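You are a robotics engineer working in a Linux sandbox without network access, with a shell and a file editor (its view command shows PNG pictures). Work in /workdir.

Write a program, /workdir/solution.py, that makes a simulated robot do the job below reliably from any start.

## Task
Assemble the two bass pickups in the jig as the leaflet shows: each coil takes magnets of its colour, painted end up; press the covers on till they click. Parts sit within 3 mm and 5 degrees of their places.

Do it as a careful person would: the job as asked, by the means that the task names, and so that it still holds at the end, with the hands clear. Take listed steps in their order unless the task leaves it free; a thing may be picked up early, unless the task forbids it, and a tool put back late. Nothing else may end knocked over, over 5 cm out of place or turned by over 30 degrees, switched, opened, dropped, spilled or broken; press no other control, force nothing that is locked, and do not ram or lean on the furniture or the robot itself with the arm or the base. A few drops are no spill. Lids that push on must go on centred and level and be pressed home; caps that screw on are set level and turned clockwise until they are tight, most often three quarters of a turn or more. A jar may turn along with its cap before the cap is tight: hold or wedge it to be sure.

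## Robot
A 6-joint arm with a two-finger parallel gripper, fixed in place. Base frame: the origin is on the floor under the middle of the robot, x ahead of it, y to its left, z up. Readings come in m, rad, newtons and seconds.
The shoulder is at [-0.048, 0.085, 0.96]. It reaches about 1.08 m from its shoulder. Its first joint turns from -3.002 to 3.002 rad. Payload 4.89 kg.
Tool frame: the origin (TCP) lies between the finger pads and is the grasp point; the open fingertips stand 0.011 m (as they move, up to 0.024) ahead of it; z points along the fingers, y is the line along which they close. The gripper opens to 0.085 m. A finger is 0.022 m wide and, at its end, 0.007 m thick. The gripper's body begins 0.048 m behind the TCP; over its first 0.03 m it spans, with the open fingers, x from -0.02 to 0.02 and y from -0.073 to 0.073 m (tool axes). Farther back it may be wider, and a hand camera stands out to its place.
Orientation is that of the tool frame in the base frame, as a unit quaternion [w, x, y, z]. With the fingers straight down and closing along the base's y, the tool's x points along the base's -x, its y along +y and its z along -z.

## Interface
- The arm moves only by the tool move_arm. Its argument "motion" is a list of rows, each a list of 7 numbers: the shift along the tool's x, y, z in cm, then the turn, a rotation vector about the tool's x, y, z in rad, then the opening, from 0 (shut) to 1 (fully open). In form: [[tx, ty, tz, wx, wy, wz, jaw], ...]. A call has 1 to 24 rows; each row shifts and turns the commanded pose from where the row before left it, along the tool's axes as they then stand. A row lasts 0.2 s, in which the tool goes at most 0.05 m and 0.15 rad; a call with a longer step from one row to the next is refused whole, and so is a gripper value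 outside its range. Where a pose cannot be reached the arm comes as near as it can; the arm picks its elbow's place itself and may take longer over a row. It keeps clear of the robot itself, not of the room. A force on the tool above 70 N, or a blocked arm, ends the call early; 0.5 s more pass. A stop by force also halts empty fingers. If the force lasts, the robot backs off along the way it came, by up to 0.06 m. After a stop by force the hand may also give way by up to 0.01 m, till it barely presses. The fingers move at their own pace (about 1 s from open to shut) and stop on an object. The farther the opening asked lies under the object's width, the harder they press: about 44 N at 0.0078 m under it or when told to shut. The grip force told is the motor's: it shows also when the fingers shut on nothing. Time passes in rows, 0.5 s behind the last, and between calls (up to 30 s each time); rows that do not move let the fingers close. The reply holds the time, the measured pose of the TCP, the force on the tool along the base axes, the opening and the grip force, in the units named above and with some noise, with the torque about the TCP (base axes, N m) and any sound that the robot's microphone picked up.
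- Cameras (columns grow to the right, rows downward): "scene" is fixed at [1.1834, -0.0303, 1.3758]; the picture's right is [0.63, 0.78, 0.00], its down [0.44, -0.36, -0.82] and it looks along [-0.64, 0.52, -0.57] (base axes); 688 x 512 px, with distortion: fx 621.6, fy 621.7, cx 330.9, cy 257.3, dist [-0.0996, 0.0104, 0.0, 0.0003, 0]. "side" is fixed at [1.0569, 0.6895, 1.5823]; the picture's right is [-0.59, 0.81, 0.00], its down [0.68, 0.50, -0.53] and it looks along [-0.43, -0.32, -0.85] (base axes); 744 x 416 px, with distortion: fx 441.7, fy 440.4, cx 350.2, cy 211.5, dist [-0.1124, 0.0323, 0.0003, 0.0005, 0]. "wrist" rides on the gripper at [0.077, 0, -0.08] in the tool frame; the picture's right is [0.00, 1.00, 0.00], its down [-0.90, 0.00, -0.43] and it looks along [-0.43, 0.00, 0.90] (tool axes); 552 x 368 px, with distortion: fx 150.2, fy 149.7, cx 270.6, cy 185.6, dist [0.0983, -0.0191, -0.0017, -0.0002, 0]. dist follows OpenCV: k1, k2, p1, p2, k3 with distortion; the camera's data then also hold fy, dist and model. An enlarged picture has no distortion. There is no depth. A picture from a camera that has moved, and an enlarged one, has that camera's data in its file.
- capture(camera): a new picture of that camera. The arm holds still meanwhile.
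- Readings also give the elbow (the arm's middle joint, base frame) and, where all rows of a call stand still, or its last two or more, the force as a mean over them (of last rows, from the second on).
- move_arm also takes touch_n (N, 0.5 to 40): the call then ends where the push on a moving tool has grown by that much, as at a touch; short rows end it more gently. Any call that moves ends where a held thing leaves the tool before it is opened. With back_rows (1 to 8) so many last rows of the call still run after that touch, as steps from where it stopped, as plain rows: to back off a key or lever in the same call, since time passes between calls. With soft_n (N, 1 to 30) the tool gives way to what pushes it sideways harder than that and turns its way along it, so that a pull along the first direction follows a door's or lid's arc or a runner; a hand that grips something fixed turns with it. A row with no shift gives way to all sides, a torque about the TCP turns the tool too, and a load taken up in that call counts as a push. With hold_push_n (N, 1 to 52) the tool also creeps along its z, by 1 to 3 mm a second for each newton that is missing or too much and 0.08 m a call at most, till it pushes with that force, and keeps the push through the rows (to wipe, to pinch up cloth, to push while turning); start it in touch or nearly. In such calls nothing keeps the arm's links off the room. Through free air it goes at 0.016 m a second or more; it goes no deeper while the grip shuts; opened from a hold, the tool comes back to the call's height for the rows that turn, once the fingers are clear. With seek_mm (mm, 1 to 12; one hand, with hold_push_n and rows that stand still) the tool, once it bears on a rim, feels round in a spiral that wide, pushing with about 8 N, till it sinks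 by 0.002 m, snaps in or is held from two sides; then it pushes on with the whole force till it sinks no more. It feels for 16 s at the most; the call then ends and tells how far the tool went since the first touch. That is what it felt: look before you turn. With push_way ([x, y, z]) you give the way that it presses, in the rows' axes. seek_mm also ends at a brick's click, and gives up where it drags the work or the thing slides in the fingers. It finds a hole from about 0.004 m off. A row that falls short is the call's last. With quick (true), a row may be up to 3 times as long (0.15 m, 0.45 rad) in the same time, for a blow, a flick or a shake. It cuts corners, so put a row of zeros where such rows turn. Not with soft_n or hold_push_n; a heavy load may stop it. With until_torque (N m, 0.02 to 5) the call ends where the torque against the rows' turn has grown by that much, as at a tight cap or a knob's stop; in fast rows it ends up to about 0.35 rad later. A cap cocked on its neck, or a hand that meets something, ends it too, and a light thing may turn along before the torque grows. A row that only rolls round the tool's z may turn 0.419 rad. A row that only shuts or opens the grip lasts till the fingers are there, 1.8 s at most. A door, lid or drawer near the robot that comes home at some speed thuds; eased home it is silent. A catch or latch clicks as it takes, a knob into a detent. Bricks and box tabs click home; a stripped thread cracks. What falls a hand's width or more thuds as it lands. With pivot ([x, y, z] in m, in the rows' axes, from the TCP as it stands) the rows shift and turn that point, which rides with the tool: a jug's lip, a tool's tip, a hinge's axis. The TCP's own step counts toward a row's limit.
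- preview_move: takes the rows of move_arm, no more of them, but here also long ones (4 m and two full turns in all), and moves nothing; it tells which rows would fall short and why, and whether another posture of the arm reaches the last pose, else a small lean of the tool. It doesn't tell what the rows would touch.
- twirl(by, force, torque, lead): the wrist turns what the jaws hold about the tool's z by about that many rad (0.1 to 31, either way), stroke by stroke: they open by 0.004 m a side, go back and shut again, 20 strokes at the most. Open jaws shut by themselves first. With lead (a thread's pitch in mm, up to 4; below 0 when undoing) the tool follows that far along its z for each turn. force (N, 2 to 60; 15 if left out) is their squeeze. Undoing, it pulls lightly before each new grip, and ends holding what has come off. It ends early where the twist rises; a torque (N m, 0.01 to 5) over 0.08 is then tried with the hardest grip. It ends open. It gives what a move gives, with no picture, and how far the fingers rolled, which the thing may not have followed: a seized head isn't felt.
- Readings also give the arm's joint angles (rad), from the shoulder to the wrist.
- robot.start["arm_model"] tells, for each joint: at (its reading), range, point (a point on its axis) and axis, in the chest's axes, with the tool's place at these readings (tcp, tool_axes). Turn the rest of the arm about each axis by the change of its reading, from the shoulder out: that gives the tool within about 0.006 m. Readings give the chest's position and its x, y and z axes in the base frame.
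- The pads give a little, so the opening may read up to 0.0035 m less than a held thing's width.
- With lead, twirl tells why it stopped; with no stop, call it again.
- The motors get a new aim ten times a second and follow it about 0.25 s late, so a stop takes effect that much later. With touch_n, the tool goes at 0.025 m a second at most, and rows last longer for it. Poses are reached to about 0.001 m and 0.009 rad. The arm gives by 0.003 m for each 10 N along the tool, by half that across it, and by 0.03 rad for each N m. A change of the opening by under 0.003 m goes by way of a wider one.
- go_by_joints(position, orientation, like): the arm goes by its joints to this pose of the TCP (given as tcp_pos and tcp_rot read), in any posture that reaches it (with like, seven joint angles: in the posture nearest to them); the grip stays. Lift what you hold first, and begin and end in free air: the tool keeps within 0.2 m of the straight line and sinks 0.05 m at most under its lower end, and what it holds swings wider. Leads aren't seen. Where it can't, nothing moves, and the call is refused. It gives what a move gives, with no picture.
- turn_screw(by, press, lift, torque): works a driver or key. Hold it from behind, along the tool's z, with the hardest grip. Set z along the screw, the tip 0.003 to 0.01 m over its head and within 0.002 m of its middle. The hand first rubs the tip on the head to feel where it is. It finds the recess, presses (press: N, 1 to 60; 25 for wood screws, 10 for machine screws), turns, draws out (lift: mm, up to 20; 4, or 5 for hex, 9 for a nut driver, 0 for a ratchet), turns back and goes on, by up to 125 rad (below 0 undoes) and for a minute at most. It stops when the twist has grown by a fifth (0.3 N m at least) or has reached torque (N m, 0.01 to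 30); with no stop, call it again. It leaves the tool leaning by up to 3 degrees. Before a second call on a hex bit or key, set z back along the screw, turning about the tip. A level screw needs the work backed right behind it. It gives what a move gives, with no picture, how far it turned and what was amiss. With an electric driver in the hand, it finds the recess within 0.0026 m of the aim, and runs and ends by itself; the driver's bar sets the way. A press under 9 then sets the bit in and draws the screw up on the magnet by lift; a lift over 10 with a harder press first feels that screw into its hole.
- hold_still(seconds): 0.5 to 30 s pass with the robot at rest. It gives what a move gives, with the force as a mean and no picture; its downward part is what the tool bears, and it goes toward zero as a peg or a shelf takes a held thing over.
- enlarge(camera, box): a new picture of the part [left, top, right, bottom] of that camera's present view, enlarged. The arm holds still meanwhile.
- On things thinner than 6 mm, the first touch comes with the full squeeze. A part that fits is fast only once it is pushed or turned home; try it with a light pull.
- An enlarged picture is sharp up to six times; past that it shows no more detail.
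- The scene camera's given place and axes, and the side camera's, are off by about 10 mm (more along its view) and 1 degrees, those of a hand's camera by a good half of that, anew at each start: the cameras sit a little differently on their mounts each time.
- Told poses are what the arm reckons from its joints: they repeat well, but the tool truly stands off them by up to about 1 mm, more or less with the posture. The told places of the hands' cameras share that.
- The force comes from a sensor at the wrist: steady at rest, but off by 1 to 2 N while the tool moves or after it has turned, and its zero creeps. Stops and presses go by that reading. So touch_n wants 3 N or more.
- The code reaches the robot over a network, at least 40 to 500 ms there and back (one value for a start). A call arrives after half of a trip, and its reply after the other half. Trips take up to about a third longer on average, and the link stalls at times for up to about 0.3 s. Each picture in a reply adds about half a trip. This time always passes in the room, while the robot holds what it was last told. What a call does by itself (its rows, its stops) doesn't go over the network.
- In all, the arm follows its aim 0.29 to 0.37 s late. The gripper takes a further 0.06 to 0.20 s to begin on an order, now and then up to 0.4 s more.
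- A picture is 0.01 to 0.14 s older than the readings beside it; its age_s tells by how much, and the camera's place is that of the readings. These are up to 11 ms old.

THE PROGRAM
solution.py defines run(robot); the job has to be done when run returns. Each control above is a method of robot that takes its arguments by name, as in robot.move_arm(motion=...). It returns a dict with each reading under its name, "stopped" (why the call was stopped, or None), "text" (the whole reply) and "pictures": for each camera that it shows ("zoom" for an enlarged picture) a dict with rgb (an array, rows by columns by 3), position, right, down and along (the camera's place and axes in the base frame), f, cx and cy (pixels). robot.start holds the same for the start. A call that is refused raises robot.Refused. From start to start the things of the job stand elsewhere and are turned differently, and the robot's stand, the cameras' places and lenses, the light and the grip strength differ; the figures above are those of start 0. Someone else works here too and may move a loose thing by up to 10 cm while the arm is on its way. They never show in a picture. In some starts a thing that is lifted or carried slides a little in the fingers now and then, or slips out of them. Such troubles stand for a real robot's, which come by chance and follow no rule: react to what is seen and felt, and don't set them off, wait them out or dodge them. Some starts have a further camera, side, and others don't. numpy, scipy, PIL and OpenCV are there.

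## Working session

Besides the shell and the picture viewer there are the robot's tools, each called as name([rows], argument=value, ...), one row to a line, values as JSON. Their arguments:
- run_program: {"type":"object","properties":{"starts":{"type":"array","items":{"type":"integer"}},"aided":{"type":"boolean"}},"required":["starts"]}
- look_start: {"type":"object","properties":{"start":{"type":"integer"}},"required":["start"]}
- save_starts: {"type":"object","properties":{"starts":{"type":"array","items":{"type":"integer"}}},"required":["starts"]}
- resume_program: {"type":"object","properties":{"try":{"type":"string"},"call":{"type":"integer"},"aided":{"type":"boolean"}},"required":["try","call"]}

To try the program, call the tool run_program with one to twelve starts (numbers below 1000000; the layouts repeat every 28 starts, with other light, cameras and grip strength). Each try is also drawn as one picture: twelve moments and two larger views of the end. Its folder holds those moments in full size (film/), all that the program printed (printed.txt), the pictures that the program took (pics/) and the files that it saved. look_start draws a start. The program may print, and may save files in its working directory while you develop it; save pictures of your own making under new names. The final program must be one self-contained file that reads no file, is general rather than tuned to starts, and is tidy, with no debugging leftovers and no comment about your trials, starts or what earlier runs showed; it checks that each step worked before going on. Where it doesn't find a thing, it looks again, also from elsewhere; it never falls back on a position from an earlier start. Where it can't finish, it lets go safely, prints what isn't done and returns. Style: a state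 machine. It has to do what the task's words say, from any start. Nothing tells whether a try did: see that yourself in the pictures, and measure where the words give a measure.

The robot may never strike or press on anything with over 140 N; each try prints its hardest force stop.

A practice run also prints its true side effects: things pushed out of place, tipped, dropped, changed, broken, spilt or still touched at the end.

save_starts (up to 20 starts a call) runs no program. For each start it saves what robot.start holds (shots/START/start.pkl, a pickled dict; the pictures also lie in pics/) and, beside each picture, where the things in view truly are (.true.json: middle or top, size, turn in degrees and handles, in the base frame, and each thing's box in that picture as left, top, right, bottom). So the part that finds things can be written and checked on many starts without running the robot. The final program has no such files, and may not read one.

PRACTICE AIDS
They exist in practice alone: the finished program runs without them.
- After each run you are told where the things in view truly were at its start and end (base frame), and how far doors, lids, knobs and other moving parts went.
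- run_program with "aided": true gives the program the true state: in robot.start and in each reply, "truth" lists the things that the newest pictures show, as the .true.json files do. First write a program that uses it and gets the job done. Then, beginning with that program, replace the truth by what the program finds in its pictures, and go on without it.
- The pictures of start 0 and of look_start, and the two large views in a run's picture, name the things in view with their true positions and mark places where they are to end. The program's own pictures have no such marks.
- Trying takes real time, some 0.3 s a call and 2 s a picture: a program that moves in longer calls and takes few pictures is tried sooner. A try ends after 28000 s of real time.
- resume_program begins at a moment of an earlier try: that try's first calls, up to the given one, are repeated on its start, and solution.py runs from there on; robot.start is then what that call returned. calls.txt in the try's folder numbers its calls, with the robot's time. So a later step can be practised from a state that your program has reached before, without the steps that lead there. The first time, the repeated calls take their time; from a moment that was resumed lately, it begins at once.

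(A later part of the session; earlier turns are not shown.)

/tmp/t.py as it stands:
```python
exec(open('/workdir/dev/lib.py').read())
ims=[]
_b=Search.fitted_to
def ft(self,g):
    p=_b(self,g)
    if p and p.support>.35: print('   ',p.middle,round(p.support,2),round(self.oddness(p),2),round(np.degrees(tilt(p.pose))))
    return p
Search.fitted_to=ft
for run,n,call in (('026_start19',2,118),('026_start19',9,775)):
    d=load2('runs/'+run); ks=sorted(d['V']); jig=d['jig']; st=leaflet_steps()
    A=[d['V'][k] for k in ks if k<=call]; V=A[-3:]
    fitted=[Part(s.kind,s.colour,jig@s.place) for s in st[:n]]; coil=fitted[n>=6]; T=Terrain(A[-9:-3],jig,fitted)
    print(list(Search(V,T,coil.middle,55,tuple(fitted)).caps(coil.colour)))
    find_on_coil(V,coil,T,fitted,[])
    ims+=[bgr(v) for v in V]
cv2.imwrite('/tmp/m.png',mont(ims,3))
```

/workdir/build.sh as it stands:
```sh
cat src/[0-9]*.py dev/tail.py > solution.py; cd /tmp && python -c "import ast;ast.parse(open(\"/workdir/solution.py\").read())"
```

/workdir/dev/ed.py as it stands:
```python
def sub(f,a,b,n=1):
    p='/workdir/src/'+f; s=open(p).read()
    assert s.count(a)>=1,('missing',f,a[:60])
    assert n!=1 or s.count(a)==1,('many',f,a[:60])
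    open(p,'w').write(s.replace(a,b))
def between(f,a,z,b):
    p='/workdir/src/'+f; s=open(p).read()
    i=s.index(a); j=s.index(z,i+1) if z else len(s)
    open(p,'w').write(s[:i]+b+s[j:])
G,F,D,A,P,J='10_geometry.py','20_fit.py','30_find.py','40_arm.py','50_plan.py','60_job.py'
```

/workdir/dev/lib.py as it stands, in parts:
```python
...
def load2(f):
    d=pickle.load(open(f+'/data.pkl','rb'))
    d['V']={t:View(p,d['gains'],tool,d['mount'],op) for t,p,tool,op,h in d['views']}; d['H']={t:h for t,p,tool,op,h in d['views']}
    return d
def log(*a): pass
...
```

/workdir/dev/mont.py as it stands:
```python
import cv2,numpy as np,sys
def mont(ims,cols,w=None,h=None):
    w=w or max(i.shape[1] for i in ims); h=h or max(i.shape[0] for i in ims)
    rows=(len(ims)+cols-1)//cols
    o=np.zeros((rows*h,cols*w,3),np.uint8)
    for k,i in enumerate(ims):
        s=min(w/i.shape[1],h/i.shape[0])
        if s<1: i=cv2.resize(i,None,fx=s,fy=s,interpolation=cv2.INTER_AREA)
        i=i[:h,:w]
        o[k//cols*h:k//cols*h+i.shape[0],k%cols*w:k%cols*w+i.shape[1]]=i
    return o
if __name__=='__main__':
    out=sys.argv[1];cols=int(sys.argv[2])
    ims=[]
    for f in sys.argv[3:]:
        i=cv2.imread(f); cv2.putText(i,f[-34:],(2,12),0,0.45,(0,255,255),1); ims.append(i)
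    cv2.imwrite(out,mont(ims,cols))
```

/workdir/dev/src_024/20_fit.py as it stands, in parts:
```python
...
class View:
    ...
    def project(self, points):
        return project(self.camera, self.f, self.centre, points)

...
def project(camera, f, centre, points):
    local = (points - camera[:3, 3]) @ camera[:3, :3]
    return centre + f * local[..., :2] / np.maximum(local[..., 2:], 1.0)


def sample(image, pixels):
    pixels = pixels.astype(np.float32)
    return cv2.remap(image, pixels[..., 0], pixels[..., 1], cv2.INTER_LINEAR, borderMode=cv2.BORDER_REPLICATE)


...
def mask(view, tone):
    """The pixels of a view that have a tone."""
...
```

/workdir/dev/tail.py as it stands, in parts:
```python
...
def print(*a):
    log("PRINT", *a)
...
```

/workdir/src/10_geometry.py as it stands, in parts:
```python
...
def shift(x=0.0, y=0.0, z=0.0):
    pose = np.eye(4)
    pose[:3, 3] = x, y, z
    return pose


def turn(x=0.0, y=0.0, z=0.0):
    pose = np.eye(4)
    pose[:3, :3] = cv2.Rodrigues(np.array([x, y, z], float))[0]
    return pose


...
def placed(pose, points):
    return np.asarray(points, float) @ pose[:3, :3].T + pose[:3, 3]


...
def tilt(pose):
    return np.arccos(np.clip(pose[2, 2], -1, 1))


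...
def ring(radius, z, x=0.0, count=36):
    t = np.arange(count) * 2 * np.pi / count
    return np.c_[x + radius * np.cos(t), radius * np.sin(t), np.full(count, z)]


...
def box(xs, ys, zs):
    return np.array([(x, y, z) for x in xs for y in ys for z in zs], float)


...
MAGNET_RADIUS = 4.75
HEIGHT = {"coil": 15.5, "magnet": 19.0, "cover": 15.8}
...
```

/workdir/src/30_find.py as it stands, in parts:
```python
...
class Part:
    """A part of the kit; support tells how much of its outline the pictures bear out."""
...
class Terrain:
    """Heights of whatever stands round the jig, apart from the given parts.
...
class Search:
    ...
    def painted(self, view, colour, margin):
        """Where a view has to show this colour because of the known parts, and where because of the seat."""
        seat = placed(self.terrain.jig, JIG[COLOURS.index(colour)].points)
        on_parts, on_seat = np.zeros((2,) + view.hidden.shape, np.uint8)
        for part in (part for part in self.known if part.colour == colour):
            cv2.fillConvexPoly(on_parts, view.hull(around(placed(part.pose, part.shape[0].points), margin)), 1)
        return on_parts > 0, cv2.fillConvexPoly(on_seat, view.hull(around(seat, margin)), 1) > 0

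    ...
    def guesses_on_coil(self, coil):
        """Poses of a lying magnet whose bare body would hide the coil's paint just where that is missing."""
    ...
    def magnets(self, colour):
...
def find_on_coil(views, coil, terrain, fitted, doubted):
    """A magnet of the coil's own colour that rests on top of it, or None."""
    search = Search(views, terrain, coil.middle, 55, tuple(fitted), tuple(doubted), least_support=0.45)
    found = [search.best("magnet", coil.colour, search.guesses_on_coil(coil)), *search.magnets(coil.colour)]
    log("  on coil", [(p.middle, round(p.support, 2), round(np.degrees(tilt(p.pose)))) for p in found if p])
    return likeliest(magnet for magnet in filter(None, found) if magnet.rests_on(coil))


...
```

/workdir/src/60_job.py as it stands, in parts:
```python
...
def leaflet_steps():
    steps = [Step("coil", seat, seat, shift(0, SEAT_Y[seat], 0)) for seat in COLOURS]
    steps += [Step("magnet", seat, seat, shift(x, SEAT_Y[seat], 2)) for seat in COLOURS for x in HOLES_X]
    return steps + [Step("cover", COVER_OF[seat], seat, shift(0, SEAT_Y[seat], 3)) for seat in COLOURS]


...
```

```bash
cd /workdir && cat src/40_arm.py src/50_plan.py
```

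```text
# ---------------------------------------------------------------- arm

class Trouble(Exception):
    """A step did not work out."""


class Reach:
    """Which tool poses the arm can take in its present posture."""

    def __init__(self, start):
        model = start["arm_model"]
        points = (np.array(model["point"]) + start["chest position"]) * 1000
        tcp = (np.array(model["tcp"]) + start["chest position"]) * 1000
        sideways, outward, along = np.array(model["axis"][1]), -np.array(model["axis"][5]), np.array(model["axis"][6])
        self.shoulder = np.r_[points[0, :2], points[1, 2]]
        self.span = sum(np.linalg.norm(np.cross(points[b] - points[a], sideways)) for a, b in ((1, 3), (3, 4)))
        self.offset = (tcp - points[0]) @ sideways
        self.wrist = (tcp - points[4]) @ outward
        self.hand = (tcp - points[5]) @ along
        self.forearm_offset = (points[4] - tcp) @ sideways
        self.roll_limit = model["range"][6][1]

    def wrist_frame(self, pose):
        """The wrist's centre from the shoulder, the first joint's angle, and the wrist's two axes."""
        wrist = pose[:3, 3] - self.hand * pose[:3, 2] - self.shoulder
        radius = max(np.hypot(wrist[0], wrist[1]), abs(self.offset) + 1)
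        swing = np.arctan2(wrist[1], wrist[0]) - np.arcsin(self.offset / radius)
        sideways = np.array([-np.sin(swing), np.cos(swing), 0])
        outward = np.cross(pose[:3, 2], sideways)
        return wrist, swing, sideways, outward / np.linalg.norm(outward)

    def posture(self, pose):
        """Angle of the first joint, share of the arm's full span, angle of the last joint."""
        wrist, swing, sideways, outward = self.wrist_frame(pose)
        stretch = np.linalg.norm(wrist - self.wrist * outward - self.offset * sideways) / self.span
        return swing, stretch, np.arctan2(pose[:3, 1] @ outward, -pose[:3, 0] @ outward)

    def wrist_points(self, pose):
        """Points a little under the housings of the wrist's three joints."""
        wrist, _, sideways, outward = self.wrist_frame(pose)
        joints = self.shoulder + np.cumsum([wrist, -self.wrist * outward, self.forearm_offset * sideways], 0)
        return around(joints - 90 * UP, 55)

    def allows(self, *poses):
        postures = [self.posture(pose) for pose in poses]
        return all(0.25 < stretch < 0.975 and abs(roll) < self.roll_limit - 0.2 for _, stretch, roll in postures)

    def yaw(self, pose):
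        """The pose's heading, counted so that turning to it keeps the last joint in its range."""
        swing, _, roll = self.posture(pose)
        return swing - roll + wrapped(heading(pose) - swing + roll)


class Arm:
    """Moves the tool between poses and takes pictures with the hand's camera."""

    def __init__(self, robot):
        self.robot = robot
        self.reach = Reach(robot.start)
        self.reading = robot.start
        self.aim = self.pose
        self.doubt = 0.3
        self.opening = self.width
        self.lens = robot.start["pictures"]["wrist"]
        self.mount = inverse(self.pose) @ camera_pose(self.lens)
        self.gains = None
        self.heard = ""

    @property
    def pose(self):
        w, x, y, z = self.reading["tcp_rot"]
        pose = shift(*(np.array(self.reading["tcp_pos"]) * 1000))
        pose[:3, :3] = Rotation.from_quat([x, y, z, w]).as_matrix()
        return pose

    @property
    def width(self):
        return self.reading["gripper_width"] * 1000

    @property
    def force(self):
        return np.array(self.reading["force"])

    def row(self, six=(0,) * 6):
        jaw = min(max(self.opening / FULL_OPENING, 0.0), 1.0)
        return [float(v) / 10 for v in six[:3]] + [float(v) for v in six[3:]] + [float(jaw)]

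    def way(self, start, goal, pace):
        """Poses, a row apart, on the straight line from start to goal."""
        yaws = np.array([self.reach.yaw(start), self.reach.yaw(goal)])
        leans = np.array([difference(tool_pose(p[:3, 3], yaw), p)[3:] for p, yaw in zip((start, goal), yaws)])
        places = np.array([start[:3, 3], goal[:3, 3]])
        swept = abs(yaws[1] - yaws[0]) + np.linalg.norm(leans[1] - leans[0])
        count = int(max(np.linalg.norm(places[1] - places[0]) / pace, swept / min(pace / 100, 0.14))) + 1
        shares = [np.array([1 - k / count, k / count]) for k in range(1, count + 1)]
        return [tool_pose(share @ places, share @ yaws) @ turn(*(share @ leans)) for share in shares]

    def move(self, *goals, pace=45.0, rest=0, **options):
        """Goes through the goals in straight lines; returns whether it was stopped on the way."""
        rows = []
        for goal in goals:
            self.doubt = np.hypot(self.doubt, 0.05 + 0.004 * np.linalg.norm(goal[:3, 3] - self.aim[:3, 3]))
            for pose in self.way(self.aim, goal, pace):
                step = difference(self.aim, pose)
                step = np.r_[step[:3].round(1), step[3:].round(3)]
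                self.aim = self.aim @ motion(step)
                rows.append(self.row(step))
        return self.send(rows + [self.row()] * rest, **options)

    def send(self, rows, **options):
        """Runs the rows, then corrects the reckoned aim by the measured pose."""
        for first in range(0, len(rows), 24):
            self.reading = self.robot.move_arm(motion=rows[first:first + 24], **options)
            self.heard += str(self.reading.get("heard") or "")
            if self.reading["stopped"]:
                break
        stopped = bool(self.reading["stopped"])
        error = difference(self.aim, self.pose)
        if stopped or "hold_push_n" in options or np.linalg.norm(error[:3]) > 4 or np.linalg.norm(error[3:]) > 0.03:
            self.aim, self.doubt = self.pose, 0.3
        else:
            gain = self.doubt ** 2 / (self.doubt ** 2 + 0.3 ** 2)
            self.aim = self.aim @ motion(error * np.repeat([gain, 0.25], 3))
            self.doubt *= np.sqrt(1 - gain)
        return stopped

    def go(self, *goals, **options):
        """A move through free air, which has to arrive, if need be at a second go."""
        for route in (goals, goals[-1:]):
            if self.move(*route, **options):
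                raise Trouble(self.reading["stopped"])
            error = difference(goals[-1], self.pose)
            if np.linalg.norm(error[:3]) < 8 and np.linalg.norm(error[3:]) < 0.05:
                return
            log("PRINT short", error)
        raise Trouble("the arm fell short of its goal")

    def settle(self, goal, point=(0, 0, 0)):
        """Repeats a move until a point that rides on the tool is close to where it should be."""
        for _ in range(6):
            self.go(goal, rest=1)
            miss = placed(self.pose, point) - placed(goal, point)
            if np.linalg.norm(miss[..., :2], axis=-1).max() < 0.3:
                return
            self.aim = self.aim @ motion(difference(self.aim, self.pose) * 0.6)

    def feel(self, goal, force, pace=2.0):
        """Moves slowly toward the goal; returns whether something was touched on the way."""
        stopped = self.move(goal, pace=pace, touch_n=force)
        if stopped and "force" not in self.reading["stopped"]:
            raise Trouble(self.reading["stopped"])
        return stopped

    def push(self, force, **options):
        """Pushes straight down with this force for a second."""
        down = [float(v) for v in -self.pose[2, :3]]
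        self.send([self.row()] * 5, hold_push_n=force, push_way=down, **options)

    def within_reach(self, pose):
        """The pose, drawn toward the shoulder or rolled as far as the arm needs."""
        inward = np.r_[self.reach.shoulder[:2] - pose[:2, 3], 0]
        for share in sorted(np.arange(-0.6, 0.6, 0.01).round(2), key=abs):
            for roll in (0, -0.1, 0.1, -0.35, 0.35):
                nearer = shift(*(inward * share)) @ pose @ turn(z=roll)
                if self.reach.allows(nearer):
                    return nearer
        raise Trouble("a pose is out of reach")

    def grip(self, opening):
        self.opening = opening
        self.send([self.row()] * 3)

    def picture(self, points):
        """An enlarged picture, from the hand's camera, of the region round these points."""
        lens = self.lens
        size = np.array(lens["rgb"].shape[1::-1])
        flat = np.clip(project(self.pose @ self.mount, 1.0, np.zeros(2), points), -1.5, 1.5)
        low, high = flat.min(0), flat.max(0)
        middle, half = (low + high) / 2, np.maximum((high - low) / 2, size / lens["f"] / 13)
        corners = np.array([middle - half, middle + half])
        corners *= 1 + lens.get("dist", (0,))[0] * np.minimum((corners ** 2).sum(1, keepdims=True), 1.2)
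        pixels = np.clip(corners * lens["f"] + (lens["cx"], lens["cy"]), [(0, 0), (30, 30)], [size - 30, size])
        reply = self.robot.enlarge(camera="wrist", box=[int(v) for v in pixels.round().ravel()])
        if self.gains is None:
            self.gains = white_balance(reply["pictures"]["zoom"])
        return View(reply["pictures"]["zoom"], self.gains, self.pose, self.mount, self.width)


# ---------------------------------------------------------------- planning grasps

HOVER = 36.0
LEANS = np.radians(np.arange(-36, 41, 4))


@dataclass
class Grip:
    """A way to hold a part. Its poses are counted from the level spot on which the part rests.

    Put down again, the part is let go at a slant, if any, and comes to rest in the pose after.
    A grip without that pose only serves to shift the part to where there is more room.
    """
    cost: float
    tool: np.ndarray
    width: float
    rest: np.ndarray
    after: np.ndarray = None
    slant: np.ndarray = None
    from_ground: bool = False

    @property
    def held(self):
        return inverse(self.tool) @ self.rest

    @property
    def only_shifts(self):
        return self.after is None


@dataclass
class Grasp:
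    """A grip as it is to be taken on a certain part."""
    cost: float
    tool: np.ndarray
    opening: float
    grip: Grip

    def over(self, height):
        """The tool raised so that the fingers stay in their planes."""
        way = UP - self.tool[2, 1] * self.tool[:3, 1]
        return shift(*(height * way / way[2])) @ self.tool


def fingers_at(point, yaw, lean, offset=0.0):
    """Tool pose with the fingertips' middle so far, along the tool's x, from a point."""
    return tool_pose(point, yaw, lean) @ shift(x=offset, z=-tip_depth(20))


def corners_at(point, yaw, lean):
    """Tool pose with the fingertips' lower corners at a point."""
    return fingers_at(point, yaw, lean, np.copysign(FINGER_WIDTH / 2, lean))


def steep_tools(height, alongs=(0,)):
    """Cost and pose of the tool as it reaches down to a height, leaning or not."""
    return [(100 * abs(lean) + abs(along),
             fingers_at((along, 0, height + 2 * abs(lean)), yaw, lean, np.clip(12 * lean, -4, 4)))
            for lean in LEANS for along in alongs for yaw in (0, np.pi)]


def magnet_grips(attitude):
    upright, lying, inverted = (rest_pose("magnet", name) for name in ATTITUDES)
    width, length = WIDTH["magnet"], HEIGHT["magnet"]
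    if attitude == "upright":
        return [Grip(cost, tool, width, upright, upright) for cost, tool in steep_tools(10.5)]
    if attitude == "inverted":
        topple = hinged((length / 2, 0, 0), turn(y=0.8))
        return [Grip(cost, tool, width, inverted, lying, topple) for cost, tool in steep_tools(12)]
    # Leaning over the painted end lets a quarter turn stand it up; the other grips take it where there is room to.
    tools = [(0, corners_at((FINGER_WIDTH * np.cos(lean) - 7, 0, 0.7), yaw, lean), width, upright)
             for yaw, lean in ((0, 0.92), (np.pi, -0.66))]
    for lean in np.r_[LEANS, -1e-3]:
        for yaw in (0, np.pi):
            for cost, way, span, past in ((0, yaw, width, 7), (10, yaw + np.pi / 2, length, 3)):
                tool = turn(z=way) @ corners_at((np.copysign(past, lean), 0, 0.7), 0, lean)
                tools.append((cost + 100 * abs(lean), tool, span, None))
    return [Grip(cost, tool, span, lying, after, from_ground=True) for cost, tool, span, after in tools]


def long_grips(kind, attitude):
    upright, lying, inverted = (rest_pose(kind, name) for name in ATTITUDES)
    rest = (upright, lying, inverted)[ATTITUDES.index(attitude)]
    width = (TOP_WIDTH, HEIGHT, WIDTH)[ATTITUDES.index(attitude)][kind]
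    top, alongs = placed(rest, bulk(kind))[:, 2].max(), range(-30, 31, 10)
    shifting = [Grip(cost, tool, width, rest) for cost, tool in steep_tools(top - 5, (*alongs, -42, 42))]
    if attitude == "upright":
        return shifting + [Grip(cost, tool, width, rest, upright) for cost, tool in steep_tools(5, alongs)]
    if attitude == "lying":
        sideways = hinged((0, -WIDTH[kind] / 2, 0), turn(x=0.66))
        return shifting + [Grip(cost, tool, width, rest, upright, sideways) for cost, tool in steep_tools(16, alongs)]
    if kind == "cover":
        shifting += [Grip(cost + 20, shift(y=side * (width - COVER_WALL) / 2) @ tool, COVER_WALL, rest)
                     for cost, tool in steep_tools(top - 7) for side in (-1, 1)]
    end_over_end = hinged((-LENGTH[kind] / 2, 0, 0), turn(y=-1.1))
    at_end = fingers_at((20 - LENGTH[kind] / 2, 0, 11), np.pi, 0.92)
    return shifting + [Grip(0, turn(z=yaw) @ at_end, width, turn(z=yaw) @ rest, upright, end_over_end)
                       for yaw in (0, np.pi)]


@lru_cache(None)
def grips(kind, attitude):
    return magnet_grips(attitude) if kind == "magnet" else long_grips(kind, attitude)


@lru_cache(None)
def hand_points(opening):
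    """Points spread over the gripper and its camera, most densely at the fingertips."""
    points = []
    for block in finger_boxes(opening) + BODY_BOXES:
        spacing = (4, 4, 9) if max(block[2]) > 0 else (16, 16, 16)
        spans = [np.linspace(a, b, int(abs(b - a) / step) + 2) for (a, b), step in zip(block, spacing)]
        points += [box(*spans[:k], block[k], *spans[k + 1:]) for k in range(3)]
    return np.unique(np.vstack(points), axis=0)


def cheapest(options, further_cost):
    """Total cost and choice of the best among (cost, choice); further costs are added only where it matters."""
    least, best = np.inf, None
    for cost, choice in sorted(options, key=lambda option: option[0]):
        if cost >= least:
            break
        cost += further_cost(choice)
        if cost < least:
            least, best = cost, choice
    return least, best


class Planner:
    """Chooses tool poses that the arm reaches and that leave the most room round the hand."""

    def __init__(self, arm, terrain, part, others):
        self.reach, self.terrain, self.part, self.others = arm.reach, terrain, part, others
        self.start = arm.aim

    def crowding(self, tool, opening):
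        """A cost for how near the hand and wrist come to other parts and to the terrain."""
        if not self.reach.allows(tool, shift(z=HOVER + 10) @ tool):
            return np.inf
        points = np.vstack([placed(tool, hand_points(round(opening))), self.reach.wrist_points(tool)])
        ground, height = self.terrain.under(points), points[:, 2] - self.terrain.table
        if height.min() < -3:
            return np.inf
        sunk = np.clip(ground - height + 2, 0, 10) * (ground > 0)
        low = points[height < 55]
        near = [part for part in self.others if len(low) and np.linalg.norm(low[::9] - part.middle, axis=1).min() < 80]
        return (5 * sunk[height < 25].max(initial=0) + 2 * sunk.max() + 60 * sunk.mean()
                + sum(max(9 - part.gaps(low).min(), 0) ** 3 / 5 for part in near))

    def turning(self, tool):
        return abs(self.reach.yaw(tool) - self.reach.yaw(self.start))

    def grasp(self, blocked, detour, steadiness=1.0):
        """The best grasp, shunning those that were blocked; detour is the cost of first shifting the part."""
        part = self.part
        spot = part.pose @ inverse(rest_pose(part.kind, part.attitude))
        round_part = part.kind == "magnet" and part.attitude != "lying"
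        spots = [spot @ turn(z=yaw) for yaw in (np.arange(18) * np.pi / 18 if round_part else (0,))]
        options = [(grip.cost + cost + detour * grip.only_shifts, (spot @ grip.tool, grip.width + spare, grip))
                   for grip in grips(part.kind, part.attitude) for spot in spots for cost, spare in ((0, 11), (20, 6))]

        def further_cost(choice):
            tool, opening, _ = choice
            alike = [other for other in blocked if np.linalg.norm(other[:3, 3] - tool[:3, 3]) < 12
                     and abs(other[:3, 1] @ tool[:3, 1]) > 0.9]
            return self.crowding(tool, opening) + steadiness * self.turning(tool) + 60 * len(alike)

        cost, choice = cheapest(options, further_cost)
        return None if choice is None else Grasp(cost, *choice)

    def side_view(self, grasp):
        """A pose near the one over a grasp, from which the camera sees the part another way."""
        over = grasp.over(HOVER + 10)
        _, roll = cheapest([(10 / abs(roll), roll) for roll in (-1.5, -0.8, 0.8, 1.5)],
                           lambda roll: sum(self.crowding(over @ turn(z=z), grasp.opening) for z in (roll, roll / 2)))
        return shift(z=60) @ over @ shift(y=40) if roll is None else over @ turn(z=roll)

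    def fitting(self, place, held, opening):
        """The tool pose that brings a held part to its place, the fingers across the coil."""
        _, tool = cheapest([(0, place @ turn(z=yaw) @ inverse(held)) for yaw in (0, np.pi)],
                           lambda tool: self.crowding(tool, opening) + 5 * self.turning(tool))
        if tool is None:
            raise Trouble(f"the {self.part.name} can't be fitted as it is held")
        return tool

    def free_spots(self):
        """Cost and pose of the empty places on the table that are long enough for the part."""
        terrain, kind = self.terrain, self.part.kind
        room = (ndimage.distance_transform_edt(terrain.bare) - 0.5) * terrain.CELL
        for other in self.others:
            room = np.minimum(room, other.gaps(terrain.points.reshape(-1, 3)).reshape(room.shape))
        points = terrain.points[::3, ::3].reshape(-1, 3)
        detours = sum(np.linalg.norm(points - end, axis=1) for end in (self.part.middle, terrain.jig[:3, 3]))
        spine = box(np.linspace(-0.5, 0.5, 7) * (LENGTH[kind] - WIDTH[kind]), (0,), (0,))
        for yaw in np.arange(24) * np.pi / 12:
            spare = room[terrain.cells(points[:, None] + placed(turn(z=yaw), spine))].min(1) - WIDTH[kind] / 2
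            for k in np.flatnonzero(spare > 6):
                yield max(40 - spare[k], 0) + detours[k] / 40, level_pose(points[k], yaw)

    def set_down(self, grip, held):
        """The tool pose that puts the held part on a free spot, with room for the next grip too."""
        pose = grip.rest if grip.only_shifts else grip.after
        tool = (pose if grip.slant is None else grip.slant @ pose) @ inverse(held)
        later = [g for g in grips(self.part.kind, self.part.attitude) if grip.only_shifts and not g.only_shifts]
        later = sorted(later, key=lambda g: g.cost)[:4]

        def further_cost(spot):
            next_grip = min((self.crowding(spot @ g.tool, g.width + 11) for g in later), default=0)
            return self.crowding(spot @ tool, grip.width + 6) + self.turning(spot @ tool) + next_grip

        _, spot = cheapest(self.free_spots(), further_cost)
        if spot is None:
            raise Trouble(f"there is no room to put the {self.part.name} down")
        return spot @ tool
```

```bash
cd /workdir && cat src/10_geometry.py src/20_fit.py
```

```text
"""Assembles two bass pickups in their jig: coils, then pole magnets, then covers.

Lengths are in mm and angles in rad. A pose is a 4 x 4 matrix in the base frame.
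"""
from dataclasses import dataclass, replace
from functools import lru_cache
from itertools import islice, product

import cv2
import numpy as np
from scipy import ndimage
from scipy.optimize import least_squares
from scipy.spatial.transform import Rotation

# ---------------------------------------------------------------- poses

UP = np.array([0.0, 0.0, 1.0])
FINGERS_DOWN = np.diag([-1.0, 1.0, -1.0, 1.0])


def shift(x=0.0, y=0.0, z=0.0):
    pose = np.eye(4)
    pose[:3, 3] = x, y, z
    return pose


def turn(x=0.0, y=0.0, z=0.0):
    pose = np.eye(4)
    pose[:3, :3] = cv2.Rodrigues(np.array([x, y, z], float))[0]
    return pose


def motion(six):
    return shift(*six[:3]) @ turn(*six[3:])


def inverse(pose):
    return np.linalg.inv(pose)


def hinged(point, rotation):
    return shift(*point) @ rotation @ inverse(shift(*point))


def difference(a, b):
    """Shift and rotation vector that lead from pose a to pose b, in the axes of a."""
    step = inverse(a) @ b
    return np.r_[step[:3, 3], Rotation.from_matrix(step[:3, :3]).as_rotvec()]


def placed(pose, points):
    return np.asarray(points, float) @ pose[:3, :3].T + pose[:3, 3]


def wrapped(angle, period=2 * np.pi):
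    return (angle + period / 2) % period - period / 2


def heading(pose):
    """Turn about the vertical, read from the y axis, which stays level when the tool leans."""
    return np.arctan2(-pose[0, 1], pose[1, 1])


def tilt(pose):
    return np.arccos(np.clip(pose[2, 2], -1, 1))


def level_pose(position, yaw=0.0):
    return shift(*position) @ turn(z=yaw)


def tool_pose(position, yaw, lean=0.0):
    """Fingers down; a positive lean raises the hand camera's side."""
    return level_pose(position, yaw) @ FINGERS_DOWN @ turn(y=lean)


# ---------------------------------------------------------------- shapes

def ring(radius, z, x=0.0, count=36):
    t = np.arange(count) * 2 * np.pi / count
    return np.c_[x + radius * np.cos(t), radius * np.sin(t), np.full(count, z)]


def slab(length, width, corner, bottom, top, y=0.0):
    """Corner points of a block with rounded upright edges."""
    points = []
    for quarter, (sx, sy) in enumerate(((1, 1), (-1, 1), (-1, -1), (1, -1))):
        for t in (np.linspace(0, 1, 5) + quarter) * np.pi / 2:
            points += [(sx * (length / 2 - corner) + corner * np.cos(t),
                        sy * (width / 2 - corner) + corner * np.sin(t) + y, z) for z in (bottom, top)]
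    return np.array(points)


def box(xs, ys, zs):
    return np.array([(x, y, z) for x in xs for y in ys for z in zs], float)


def around(points, margin):
    return np.vstack([points + offset for offset in ring(margin, 0, count=8)])


@dataclass
class Contour:
    """A convex body or a hole whose outline shows in a picture, maybe behind a body or through an opening."""
    points: np.ndarray
    tone: str
    hole: bool = False
    behind: np.ndarray = None
    through: np.ndarray = None


COLOURS = ("blue", "red")
COVER_OF = {"blue": "cream", "red": "black"}
SEAT_Y = {"blue": 36.0, "red": -36.0}
SEAT_SIZE = (120.0, 20.1)
SEAT_HEIGHT = 20.0
PLATE_SIZE = (150.0, 130.0)
PLATE_HEIGHT = 13.0
PIN_HEIGHT = 8.5
HOLES_X = (-28.5, -9.5, 9.5, 28.5)
MAGNET_RADIUS = 4.75
HEIGHT = {"coil": 15.5, "magnet": 19.0, "cover": 15.8}
LENGTH = {"coil": 114.0, "magnet": 9.5, "cover": 93.9}
WIDTH = {"coil": 27.0, "magnet": 9.5, "cover": 26.3}
TOP_WIDTH = {"coil": 21.0, "cover": 26.3}
COVER_WALL = 2.0
ATTITUDES = ("upright", "lying", "inverted")

# The jig's origin lies between the tops of its seats, a part's in the middle of its underside.
JIG = [Contour(slab(*SEAT_SIZE, 0.5, -7.0, -0.4, SEAT_Y[colour]), colour) for colour in COLOURS]
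MAGNET_CAP = np.vstack([ring(4.75, 14.95), ring(4.75, 18.4), ring(4.15, 19)])
MAGNET_BODY = np.vstack([ring(4.15, 0), ring(4.75, 0.6), ring(4.75, 14.95)])


@lru_cache(None)
def contours(kind, colour):
    if kind == "magnet":
        return [Contour(MAGNET_CAP, colour, behind=MAGNET_BODY), Contour(MAGNET_BODY, "any", behind=MAGNET_CAP)]
    top = HEIGHT[kind]
    if kind == "coil":
        base, winding = slab(114, 27.05, 6, 0, 2), slab(90, 19, 8, 2, top - 2)
        flange = slab(88, 21.05, 4, top - 1.95, top)
        return ([Contour(flange, colour, behind=np.vstack([base, winding])),
                 Contour(base, "black", behind=np.vstack([flange, winding]))]
                + [Contour(ring(4.87, top, x), "shade", hole=True) for x in HOLES_X])
    inside, mouth = "shade" if colour == "cream" else "any", slab(90, 22.4, 2, 0, 0)
    return ([Contour(slab(93.9, 26.35, 3.9, 0, top), colour)]
            + [Contour(ring(5.13, top, x), inside, hole=True) for x in HOLES_X]
            + [Contour(ring(5.13, top - COVER_WALL, x), "any", hole=True, through=mouth) for x in HOLES_X])


def bulk(kind):
    """Points whose hull holds the whole part."""
    if kind == "magnet":
        return np.vstack([MAGNET_CAP, MAGNET_BODY])
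    return slab(LENGTH[kind], WIDTH[kind], 4, 0, HEIGHT[kind])


def resting(kind, rotation):
    """The pose of a part, turned like this, that rests on the origin."""
    middle = placed(rotation, (0, 0, HEIGHT[kind] / 2))
    return shift(-middle[0], -middle[1], -placed(rotation, bulk(kind))[:, 2].min()) @ rotation


def rest_pose(kind, attitude):
    angle = ATTITUDES.index(attitude) * np.pi / 2
    return resting(kind, turn(x=angle) if attitude == "lying" and kind != "magnet" else turn(y=angle))


FULL_OPENING = 85.0
FINGER_WIDTH = 22.0


def tip_depth(opening):
    """How far the fingertips stand ahead of the TCP."""
    return float(np.interp(opening, (0, 10, 25, 42, 60, 85), (24.3, 24.3, 23.9, 22.3, 19.0, 11.0)))


# Blocks in the tool frame, as x, y and z ranges: palm, body, connector, camera and its bracket.
BODY_BOXES = [((-20, 20), (-40, 40), (-80, -48)), ((-38, 38), (-40, 40), (-190, -80)),
              ((-56, -32), (-18, 18), (-120, -74)), ((62, 90), (-16, 16), (-100, -68)),
              ((30, 101), (-16, 16), (-125, -87))]


def finger_boxes(opening):
    """The fingers and their links as blocks in the tool frame."""
    tip, half = tip_depth(opening), opening / 2
    blocks = []
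    for side in (-1, 1):
        blocks += [((-11, 11), (side * half, side * (half + 7)), (tip - 38, tip)),
                   ((-8, 8), (side * half, side * (half + 14)), (tip - 45, tip - 7)),
                   ((-14, 14), (side * half, side * (half + 29)), (tip - 58, tip - 38)),
                   ((-20, 20), (side * 8, side * (half / 2 + 46)), (tip - 80, tip - 56)),
                   ((-20, 20), (side * 8, side * (half / 2 + 58)), (tip - 105, tip - 76))]
    return blocks


# ---------------------------------------------------------------- pictures

TABLE_HUE = np.array([0.22, 0.11], np.float32)


def hue(rgb):
    """Blue against red and blue against green, as logarithms."""
    return np.log((rgb[..., 2:] + 6) / (rgb[..., :2] + 6))


def white_balance(picture):
    """Channel gains that give the blue-grey table, the commonest bluish thing, its usual hue."""
    rgb = cv2.GaussianBlur(np.asarray(picture["rgb"], np.float32), (0, 0), 1.5).reshape(-1, 3)
    hues = hue(rgb[(rgb[:, 2] > 50) & (rgb[:, 2] < 190)])
    hues = hues[(hues[:, 0] > 0.04) & (hues[:, 0] < 0.6) & (hues[:, 1] > 0)]
    if len(hues) < 2000:
        return np.ones(3, np.float32)
    return np.r_[np.exp(np.median(hues, 0) - TABLE_HUE), 1].astype(np.float32)


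class View:
    """A picture without distortion or colour cast, and the pose of the camera that took it."""

    def __init__(self, picture, gains, tool=None, mount=None, opening=FULL_OPENING):
        self.f = picture["f"]
        self.centre = np.array([picture["cx"], picture["cy"]]) - 0.5
        rgb = np.asarray(picture["rgb"])
        if picture.get("dist") is not None:
            lens = np.array([[self.f, 0, self.centre[0]], [0, self.f, self.centre[1]], [0, 0, 1]])
            rgb = cv2.undistort(rgb, lens, np.asarray(picture["dist"], float))
        self.rgb = rgb.astype(np.float32) * gains
        self.tool, self.opening = tool, opening
        self.camera = camera_pose(picture) if tool is None else tool @ mount
        self.hidden = np.zeros(rgb.shape[:2], np.uint8)
        for block in () if tool is None else finger_boxes(opening):
            self.hide(placed(tool, box(*block)))

    def hide(self, points):
        cv2.fillConvexPoly(self.hidden, self.hull(points), 1)

    def hull(self, points):
        return cv2.convexHull(np.clip(self.project(points), -9000, 9000).round().astype(np.int32))

    def project(self, points):
        return project(self.camera, self.f, self.centre, points)

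    def on_plane(self, pixels, z):
        """Where the rays through these pixels meet the level plane at height z."""
        flat = (np.atleast_2d(pixels) - self.centre) / self.f
        rays = np.c_[flat, np.ones(len(flat))] @ self.camera[:3, :3].T
        return self.camera[:3, 3] + rays * ((z - self.camera[2, 3]) / np.minimum(rays[:, 2:], -1e-3))

    def scale(self, point):
        """Pixels for each mm at this point."""
        return self.f / max((point - self.camera[:3, 3]) @ self.camera[:3, 2], 1.0)

    def shows(self, pixels, hidden=None):
        rows, columns = self.hidden.shape
        u, v = pixels[..., 0].round().astype(int), pixels[..., 1].round().astype(int)
        inside = (u >= 1) & (u < columns - 1) & (v >= 1) & (v < rows - 1)
        hidden = self.hidden if hidden is None else hidden
        return inside & (hidden[np.clip(v, 0, rows - 1), np.clip(u, 0, columns - 1)] == 0)


def camera_pose(picture):
    pose = shift(*(np.asarray(picture["position"]) * 1000))
    pose[:3, :3] = Rotation.from_matrix(np.c_[picture["right"], picture["down"], picture["along"]]).as_matrix()
    return pose


def project(camera, f, centre, points):
    local = (points - camera[:3, 3]) @ camera[:3, :3]
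    return centre + f * local[..., :2] / np.maximum(local[..., 2:], 1.0)


def sample(image, pixels):
    pixels = pixels.astype(np.float32)
    return cv2.remap(image, pixels[..., 0], pixels[..., 1], cv2.INTER_LINEAR, borderMode=cv2.BORDER_REPLICATE)


def strength(rgb, tone):
    """How much each pixel has of a tone, in a measure that hardly depends on the light."""
    r, g, b = rgb[..., 0], rgb[..., 1], rgb[..., 2]
    if tone == "red":
        return (r - g - np.abs(g - b)) / (r + g + 30)
    if tone == "blue":
        return (b - r) / (b + r + 20)
    if tone == "cream":
        return np.maximum((g - b - np.abs(r - g)) / (g + b + 20) * 2, -0.3) + g / 1200
    if tone == "black":
        return -np.log(rgb.max(-1) + 10) / 2 - np.clip((b - r) / (b + r + 20), 0, 0.15)
    return -np.sqrt(rgb.max(-1)) / 10


# ---------------------------------------------------------------- fitting shapes to edges

@dataclass
class Marks:
    """Outline points of a shape, and the pixels and directions of the edges found for them."""
    view: View
    points: np.ndarray
    pixels: np.ndarray
    normals: np.ndarray
    looked_for: int

    def misses(self, pose, camera=None):
        camera = self.view.camera if camera is None else camera
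        drawn = project(camera, self.view.f, self.view.centre, placed(pose, self.points))
        return ((drawn - self.pixels) * self.normals).sum(1)


def outline(view, pose, contour):
    """Evenly spread points on the contour's outline, with their outward directions in the picture."""
    pixels = view.project(placed(pose, contour.points))
    first = cv2.convexHull(pixels.astype(np.float32), returnPoints=False)[:, 0]
    second = np.roll(first, -1)
    sides = pixels[second] - pixels[first]
    lengths = np.linalg.norm(sides, axis=1) + 1e-9
    run = np.r_[0, np.cumsum(lengths)]
    stations = np.linspace(0, run[-1], int(np.clip(run[-1] / 4, 16, 250)), endpoint=False)
    k = np.searchsorted(run, stations, "right") - 1
    share = ((stations - run[k]) / lengths[k])[:, None]
    points = contour.points[first[k]] * (1 - share) + contour.points[second[k]] * share
    return points, np.c_[sides[k, 1], -sides[k, 0]] / lengths[k, None]


def in_sight(view, pose, contour, pixels, normals):
    """Which of these pixels on the contour's outline are not hidden."""
    hidden = view.hidden
    level = contour.points[:, 2].mean()
    eye = placed(inverse(pose), view.camera[:3, 3]) - level * UP
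    if contour.behind is not None and (eye[2] * (contour.behind[:, 2].mean() - level) > 0 or contour.tone == "black"):
        hidden = cv2.fillConvexPoly(hidden.copy(), view.hull(placed(pose, contour.behind)), 1)
    if contour.through is not None:
        hidden = hidden | cv2.fillConvexPoly(np.ones_like(hidden), view.hull(placed(pose, contour.through)), 0)
        eye = -eye
    faces_camera = not contour.hole or eye[2] > 0.4 * np.linalg.norm(eye)
    return view.shows(pixels - 2 * normals, hidden) & view.shows(pixels + 3 * normals, hidden) & faces_camera


def find_edges(view, pose, contour, reach):
    """Searches across the contour's outline, up to reach pixels either way, for its edge."""
    points, normals = outline(view, pose, contour)
    pixels = view.project(placed(pose, points))
    seen = in_sight(view, pose, contour, pixels, normals)
    steps = np.arange(-round(2 * reach) - 6, round(2 * reach) + 7) / 2
    colours = sample(view.rgb, pixels[:, None] + normals[:, None] * steps[:, None])
    if contour.tone in ("any", "black"):
        colours = ndimage.gaussian_filter1d(colours, 0.7, axis=0, mode="wrap")
    if contour.tone == "any":
        slope = np.linalg.norm(ndimage.gaussian_filter1d(np.log(colours + 10), 2, axis=1, order=1), axis=2) / 2
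    else:
        slope = -ndimage.gaussian_filter1d(strength(colours, contour.tone), 1.5, axis=1, order=1)
    near = np.exp(-0.5 * (steps / (1.5 * reach)) ** 2)
    rows = np.arange(len(points))
    best = (slope * near)[:, 6:-6].argmax(1) + 6
    across = colours[rows[:, None], best[:, None] + np.arange(-4, 5)]
    contrast = across[:, 0] - across[:, -1]
    inside = ((across - across[:, -1:]) * contrast[:, None]).sum(2) / ((contrast ** 2).sum(1)[:, None] + 1e-6)
    offsets = steps[best] + np.clip((inside.sum(1) - 4.5) / 2, -1.5, 1.5)
    found = seen & (slope[rows, best] > 0.014)
    return Marks(view, points[found], (pixels + normals * offsets[:, None])[found], normals[found], int(seen.sum()))


@dataclass
class Fit:
    """A fitted pose; shares tells how much of each visible body's outline, and of the holes', lies on an edge."""
    pose: np.ndarray
    shares: np.ndarray
    marks: list

    @property
    def support(self):
        return (self.shares.mean() + self.shares.min()) / 2 if len(self.shares) else 0.0


def fit(shape, guess, views, slack, reaches=(4, 2, 1, 0.5)):
    """Moves a shape from its guessed pose until its outlines lie on the edges in the views.

    slack tells how far the guess may be off along and about the shape's own axes.
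    """
    slack = np.maximum(np.asarray(slack, float), 1e-5)
    nudges = np.diag([1e-2] * 3 + [1e-4] * 3)
    change = np.zeros(6)
    for reach in reaches:
        pose = guess @ motion(change)
        spans = [max(reach * view.scale(pose[:3, 3]), 2.0) for view in views]
        marks = [[find_edges(view, pose, contour, span) for contour in shape] for view, span in zip(views, spans)]
        merged = [Marks(row[0].view, *(np.vstack([getattr(m, name) for m in row])
                                       for name in ("points", "pixels", "normals")), 0) for row in marks]
        spread = np.concatenate([np.full(len(m.points), max(span / 5, 0.5)) for m, span in zip(merged, spans)])

        def misses(six):
            moved = guess @ motion(six)
            return np.concatenate([m.misses(moved) for m in merged])

        for widen in (4, 2, 1, 1):
            now = misses(change)
            slopes = np.stack([(misses(change + nudge) - now) / nudge.sum() for nudge in nudges], 1)
            weighted = slopes.T / ((widen * spread) ** 2 + now ** 2) / 4
            change -= np.linalg.solve(weighted @ slopes + np.diag(slack ** -2), weighted @ now + change / slack ** 2)
    pose = guess @ motion(change)
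    hits = [[(np.abs(m.misses(pose)) < max(1.4, 0.3 * m.view.scale(pose[:3, 3]))).sum() for m in row] for row in marks]
    wanted = [[m.looked_for for m in row] for row in marks]
    groups = [0 if contour.hole else k + 1 for k, contour in enumerate(shape)]
    hits, wanted = np.bincount(groups, np.sum(hits, 0)), np.bincount(groups, np.sum(wanted, 0))
    return Fit(pose, hits[wanted > 7] / wanted[wanted > 7], merged)


def blobs(mask, least):
    """Outlines of the patches in a mask that have at least so many pixels."""
    found = cv2.findContours(mask.astype(np.uint8), cv2.RETR_EXTERNAL, cv2.CHAIN_APPROX_NONE)[0]
    return [c[:, 0].astype(float) for c in found if cv2.contourArea(c) + len(c) / 2 >= least]


def footprint(view, blob, z):
    """Middle, length, width and direction of a patch, taken to lie at height z."""
    (x, y), (a, b), angle = cv2.minAreaRect(view.on_plane(blob, z)[:, :2].astype(np.float32))
    return np.array([x, y, z]), max(a, b), min(a, b), np.radians(angle + (90 if b > a else 0))


@lru_cache(128)
def mask(view, tone):
    """The pixels of a view that have a tone."""
    rgb = cv2.GaussianBlur(view.rgb, (0, 0), 0.7 if tone in COLOURS else 1.2)
    over_red, over_green = np.moveaxis(hue(rgb) - TABLE_HUE, -1, 0)
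    redness, light = over_green - over_red, rgb.max(-1)
    if tone == "red":
        found = (redness > 0.5) & (over_green > -0.15 - 0.3 * redness)
    elif tone == "blue":
        found = (over_red > 0.2) & (over_green > 0.13)
    elif tone == "cream":
        found = (over_green < np.interp(light, (200, 250), (-0.24, -0.11))) & (redness < 0.28) & (light > 60)
    elif tone == "brown":
        found = (over_green < -0.4) & (redness > 0.28) & (light > 50)
    elif tone == "black":
        found = (light < 120) & (over_red < -0.1) & (over_red > -0.45)
    elif tone == "dark":
        found = (light < 120) & (over_red < -0.1)
    else:
        found = (np.abs(over_red) < 0.09) & (np.abs(over_green) < 0.06) & (light > 35)
    return found & (view.hidden == 0)


def find_jig(view):
    """The jig is a red and a blue bar side by side; their distance tells how far away they are."""
    best = None
    blue_bars = blobs(mask(view, "blue"), 80)
    for red in blobs(mask(view, "red"), 80):
        for blue in blue_bars:
            below = view.camera[2, 3] - 100
            gap = np.linalg.norm(footprint(view, red, below)[0] - footprint(view, blue, below)[0])
            z = view.camera[2, 3] - 100 * (SEAT_Y["blue"] - SEAT_Y["red"]) / max(gap, 1e-3)
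            bars = footprint(view, red, z), footprint(view, blue, z)
            across = bars[1][0] - bars[0][0]
            yaw = np.arctan2(-across[0], across[1])
            if 600 < z < 950 and all(100 < length < 145 and 12 < width < 40 and abs(wrapped(way - yaw, np.pi)) < 0.15
                                     for _, length, width, way in bars):
                guess = level_pose((bars[0][0] + bars[1][0]) / 2, yaw)
                found = fit(JIG, guess, [view], (20, 20, 20, 0.03, 0.03, 0.1), (6, 4, 2, 1, 0.5))
                if found.support > (0.62 if best is None else best.support):
                    best = found
    return best


def calibrate(mount, sightings):
    """The hand camera's true mount and the jig's pose, from fits of the jig in several views.

    The last unknown is how far, in pixels, the bright plate eats into the edges.
    """
    first = level_pose(sightings[0].pose[:3, 3], heading(sightings[0].pose))
    marks = [sighting.marks[0] for sighting in sightings]
    slack = np.array([8, 8, 8, 0.02, 0.02, 0.02, 50, 50, 50, 0.0001, 0.0001, 0.1, 1])

    def misses(x):
        true_mount, jig = mount @ motion(x[:6]), first @ motion(x[6:12])
        return np.concatenate([m.misses(jig, m.view.tool @ true_mount) - x[12] for m in marks] + [x / slack])

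    rough = least_squares(misses, np.zeros(len(slack)), x_scale=slack)
    fine = least_squares(misses, rough.x, x_scale=slack, loss="soft_l1", f_scale=0.7)
    return mount @ motion(fine.x[:6]), first @ motion(fine.x[6:12]), np.median(np.abs(fine.fun))
```

```bash
cd /workdir && cp -r src /tmp/src_bak_0705 && python - <<'E'
exec(open('dev/ed.py').read())
between(D,'    def guesses_on_coil','    def magnets(self','''    def guesses_on_coil(self, coil):
        """Poses of a magnet whose bare body would hide the coil's paint just where that is missing."""
        evidence = []
        for view in self.views:
            paint, (due, on_seat) = mask(view, coil.colour), self.painted(view, coil.colour, 0)
            for_body = np.where(paint, -1, due & (view.rgb.max(-1) > 25)).astype(np.float32)
            for_cap = np.where(paint, ~due & ~on_seat, -1).astype(np.float32)
            for image, levels in ((for_body, (0.7, 5, 10, 14.2)), (0.4 * for_cap, (15.8, 18.3))):
                evidence.append((view, image, np.vstack([ring(r, z, count=6) for r in (2, 4.3) for z in levels])))
        spots = placed(coil.pose, box(range(-44, 45, 2), range(-10, 11, 2), (HEIGHT["coil"],)))
        slanting = [shift(z=MAGNET_RADIUS) @ turn(z=yaw) @ turn(y=angle) @ shift(z=-HEIGHT["magnet"] / 2)
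                    for yaw, angle in product(np.arange(24) * np.pi / 12, (np.pi / 2, 1.15, 0.7))]
        for poses, count in ((slanting, 8), ([shift(), shift(z=-4)], 2)):
            scores = np.array([sum(sample(image, view.project(spots[:, None] + placed(pose, probes))).mean(1)
                                   for view, image, probes in evidence) for pose in poses])
            for k in np.argsort(-scores.max(1))[:count]:
                yield shift(*spots[scores[k].argmax()]) @ poses[k]

''')
E
sh build.sh; python /tmp/t.py
```

```text
[array([491.71, 443.44, 784.04]), array([495.  , 451.17, 778.04])]
    [495.62 445.59 785.21] 0.77 0.0 0
    [495.62 445.59 785.2 ] 0.77 0.0 0
[]
    [546.43 374.86 785.26] 0.71 0.0 0
```

```bash
cd /workdir && cat dev/lib.py | head -70; ls runs | tail -12; grep -n "on coil" runs/02[56]*/log.txt | cut -c1-200
```

```text
import glob,sys,pickle,json,numpy as np
np.set_printoptions(precision=2,suppress=True,linewidth=170)
for f in sorted(glob.glob('/workdir/src/[0-9]*.py')): exec(compile(open(f).read(),f,'exec'))
sys.path.insert(0,'/workdir/dev')
from mont import mont
def bgr(v,g=.7): return np.ascontiguousarray(np.clip(255*(np.clip(v.rgb,0,255)[...,::-1]/255)**g,0,255).astype(np.uint8))
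def truth(i):
    return [t for t in json.load(open(f'/workdir/shots/{i%28}/pics/000_scene.true.json'))['things'] if t['name'].split()[-1] in('coil','magnet','cover')]
def load(f):
    d=pickle.load(open(f,'rb'))
    d['V']={}; g=white_balance(d['views'][-1][1])
    for t,p,tool,op in d['views']: d['V'].setdefault(t,[]).append(View(p,g,tool,d['mount'],op))
    return d
def load2(f):
    d=pickle.load(open(f+'/data.pkl','rb'))
    d['V']={t:View(p,d['gains'],tool,d['mount'],op) for t,p,tool,op,h in d['views']}; d['H']={t:h for t,p,tool,op,h in d['views']}
    return d
def log(*a): pass
def draw(v,part,size=(330,220),z=2):
    im=cv2.resize(bgr(v),None,fx=z,fy=z,interpolation=cv2.INTER_CUBIC)
    for c in part.shape:
        m=find_edges(v,part.pose,c,2)
        if not c.hole or m.looked_for: cv2.polylines(im,[cv2.convexHull(((v.project(placed(part.pose,c.points))+.5)*z-.5).round().astype(np.int32))],True,(255,200,0),1) if not len(m.points) else None
        for p,e in zip(m.pixels,m.misses(part.pose)): cv2.circle(im,tuple(int(x) for x in ((p+.5)*z-.5).round()),1,(0,255,0) if abs(e)<1.4 else (0,0,255),-1)
    return cv2.getRectSubPix(im,size,tuple(map(float,v.project(part.middle)*z)))
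022_start17
023_start14
023_start15
023_start17
024_start19
024_start23
024_start24
024_start26
025_start19
025_start26
026_start19
026_start26
runs/025_start19/log.txt:51:[143]   on coil [(array([495.21, 443.96, 785.24]), 0.93, 0)]
runs/025_start19/log.txt:74:[198]   on coil [(array([510.4 , 444.71, 785.38]), 0.98, 0)]
runs/025_start19/log.txt:97:[255]   on coil [(array([533.19, 437.93, 785.31]), 0.94, 0)]
runs/025_start19/log.txt:121:[312]   on coil []
runs/025_start19/log.txt:127:[356]   on coil []
runs/025_start19/log.txt:133:[400]   on coil []
runs/025_start26/log.txt:45:[113]   on coil []
runs/025_start26/log.txt:64:[170]   on coil []
runs/025_start26/log.txt:83:[209]   on coil []
runs/025_start26/log.txt:101:[243]   on coil []
runs/025_start26/log.txt:120:[300]   on coil []
runs/025_start26/log.txt:152:[373]   on coil []
runs/025_start26/log.txt:163:[402]   on coil []
runs/025_start26/log.txt:169:[432]   on coil []
runs/025_start26/log.txt:179:[483]   on coil []
runs/025_start26/log.txt:205:[550]   on coil []
runs/025_start26/log.txt:215:[584]   on coil []
runs/025_start26/log.txt:228:[614]   on coil []
runs/026_start19/log.txt:43:[118]   on coil []
runs/026_start19/log.txt:62:[177]   on coil [(array([480.09, 434.36, 780.05]), 0.84, 91), (array([480.08, 434.37, 780.05]), 0.84, 91)]
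runs/026_start19/log.txt:67:[204]   on coil []
runs/026_start19/log.txt:93:[260]   on coil [(array([500.35, 437.12, 780.2 ]), 0.63, 88)]
runs/026_start19/log.txt:100:[288]   on coil []
runs/026_start19/log.txt:126:[339]   on coil [(array([522.53, 436.54, 780.28]), 0.55, 53)]
runs/026_start19/log.txt:135:[366]   on coil [(array([542.23, 437.77, 779.85]), 0.68, 88)]
runs/026_start19/log.txt:141:[395]   on coil []
runs/026_start19/log.txt:164:[455]   on coil []
runs/026_start19/log.txt:177:[487]   on coil [(array([553.59, 446.23, 784.91]), 0.9, 0)]
runs/026_start19/log.txt:199:[535]   on coil [(array([482.85, 366.54, 780.03]), 0.62, 72)]
runs/026_start19/log.txt:204:[562]   on coil []
runs/026_start19/log.txt:230:[613]   on coil [(array([510.7 , 368.56, 780.13]), 0.74, 66), (array([510.71, 368.56, 780.12]), 0.71, 66)]
runs/026_start19/log.txt:235:[640]   on coil []
runs/026_start19/log.txt:261:[696]   on coil [(array([535.03, 364.22, 780.22]), 0.57, 91)]
runs/026_start19/log.txt:267:[724]   on coil []
runs/026_start19/log.txt:293:[775]   on coil []
runs/026_start26/log.txt:43:[112]   on coil [(array([486.16, 487.03, 779.35]), 0.68, 77)]
runs/026_start26/log.txt:48:[139]   on coil []
runs/026_start26/log.txt:74:[196]   on coil [(array([501.25, 489.16, 779.44]), 0.59, 66), (array([501.16, 489.12, 779.42]), 0.59, 65)]
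runs/026_start26/log.txt:79:[224]   on coil []
runs/026_start26/log.txt:106:[281]   on coil [(array([522.33, 483.11, 779.73]), 0.86, 90)]
runs/026_start26/log.txt:111:[308]   on coil []
runs/026_start26/log.txt:137:[363]   on coil [(array([553.36, 492.84, 784.73]), 0.88, 0)]
runs/026_start26/log.txt:159:[415]   on coil [(array([482.27, 414.81, 779.45]), 0.76, 89)]
runs/026_start26/log.txt:164:[442]   on coil []
runs/026_start26/log.txt:190:[493]   on coil [(array([501.9 , 412.98, 779.73]), 0.7, 89)]
runs/026_start26/log.txt:197:[521]   on coil []
runs/026_start26/log.txt:223:[579]   on coil [(array([520.67, 413.3 , 779.69]), 0.8, 90)]
runs/026_start26/log.txt:229:[606]   on coil []
runs/026_start26/log.txt:239:[643]   on coil []
runs/026_start26/log.txt:267:[704]   on coil []
runs/026_start26/log.txt:273:[744]   on coil []
runs/026_start26/log.txt:281:[790]   on coil []
runs/026_start26/log.txt:287:[830]   on coil []
```

```bash
cd /workdir && cat > /tmp/t2.py <<'E'
exec(open('/workdir/dev/lib.py').read())
import re
from multiprocessing import Pool
def one(a):
    run,n,call,line=a
    d=load2('runs/'+run); ks=sorted(d['V']); jig=d['jig']; st=leaflet_steps()
    A=[d['V'][k] for k in ks if k<=call]; V=A[-3:]
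    fitted=[Part(s.kind,s.colour,jig@s.place) for s in st[:n]]; coil=fitted[n>=6]; T=Terrain(A[-9:-3],jig,fitted)
    p=find_on_coil(V,coil,T,fitted,[])
    return run,n,call,p and (p.middle,round(p.support,2),round(np.degrees(tilt(p.pose)))),line[:70]
jobs=[]
for run in ('026_start19','026_start26'):
    n=0
    for l in open(f'runs/{run}/log.txt'):
        if ' pressed' in l: n+=1
        if 'on coil' in l: jobs.append((run,n,int(re.match(r'\[(\d+)',l)[1]),l.strip()))
with Pool(4) as p:
    for r in p.map(one,jobs): print(*r)
E
nproc; OMP_NUM_THREADS=1 python /tmp/t2.py
```

```text
Shell command timed out.
Tool interaction exceeded 880.0 seconds.
```

```bash

```

```text
(no output)
```

```bash
cd /workdir && ps aux | grep t2.py | grep -v grep | awk '{print $2,$3,$6,$11,$12}'; free -g; nproc
```

```text
               total        used        free      shared  buff/cache   available
Mem:               3           0           3           0           0           3
Swap:              0           0           0
2
```

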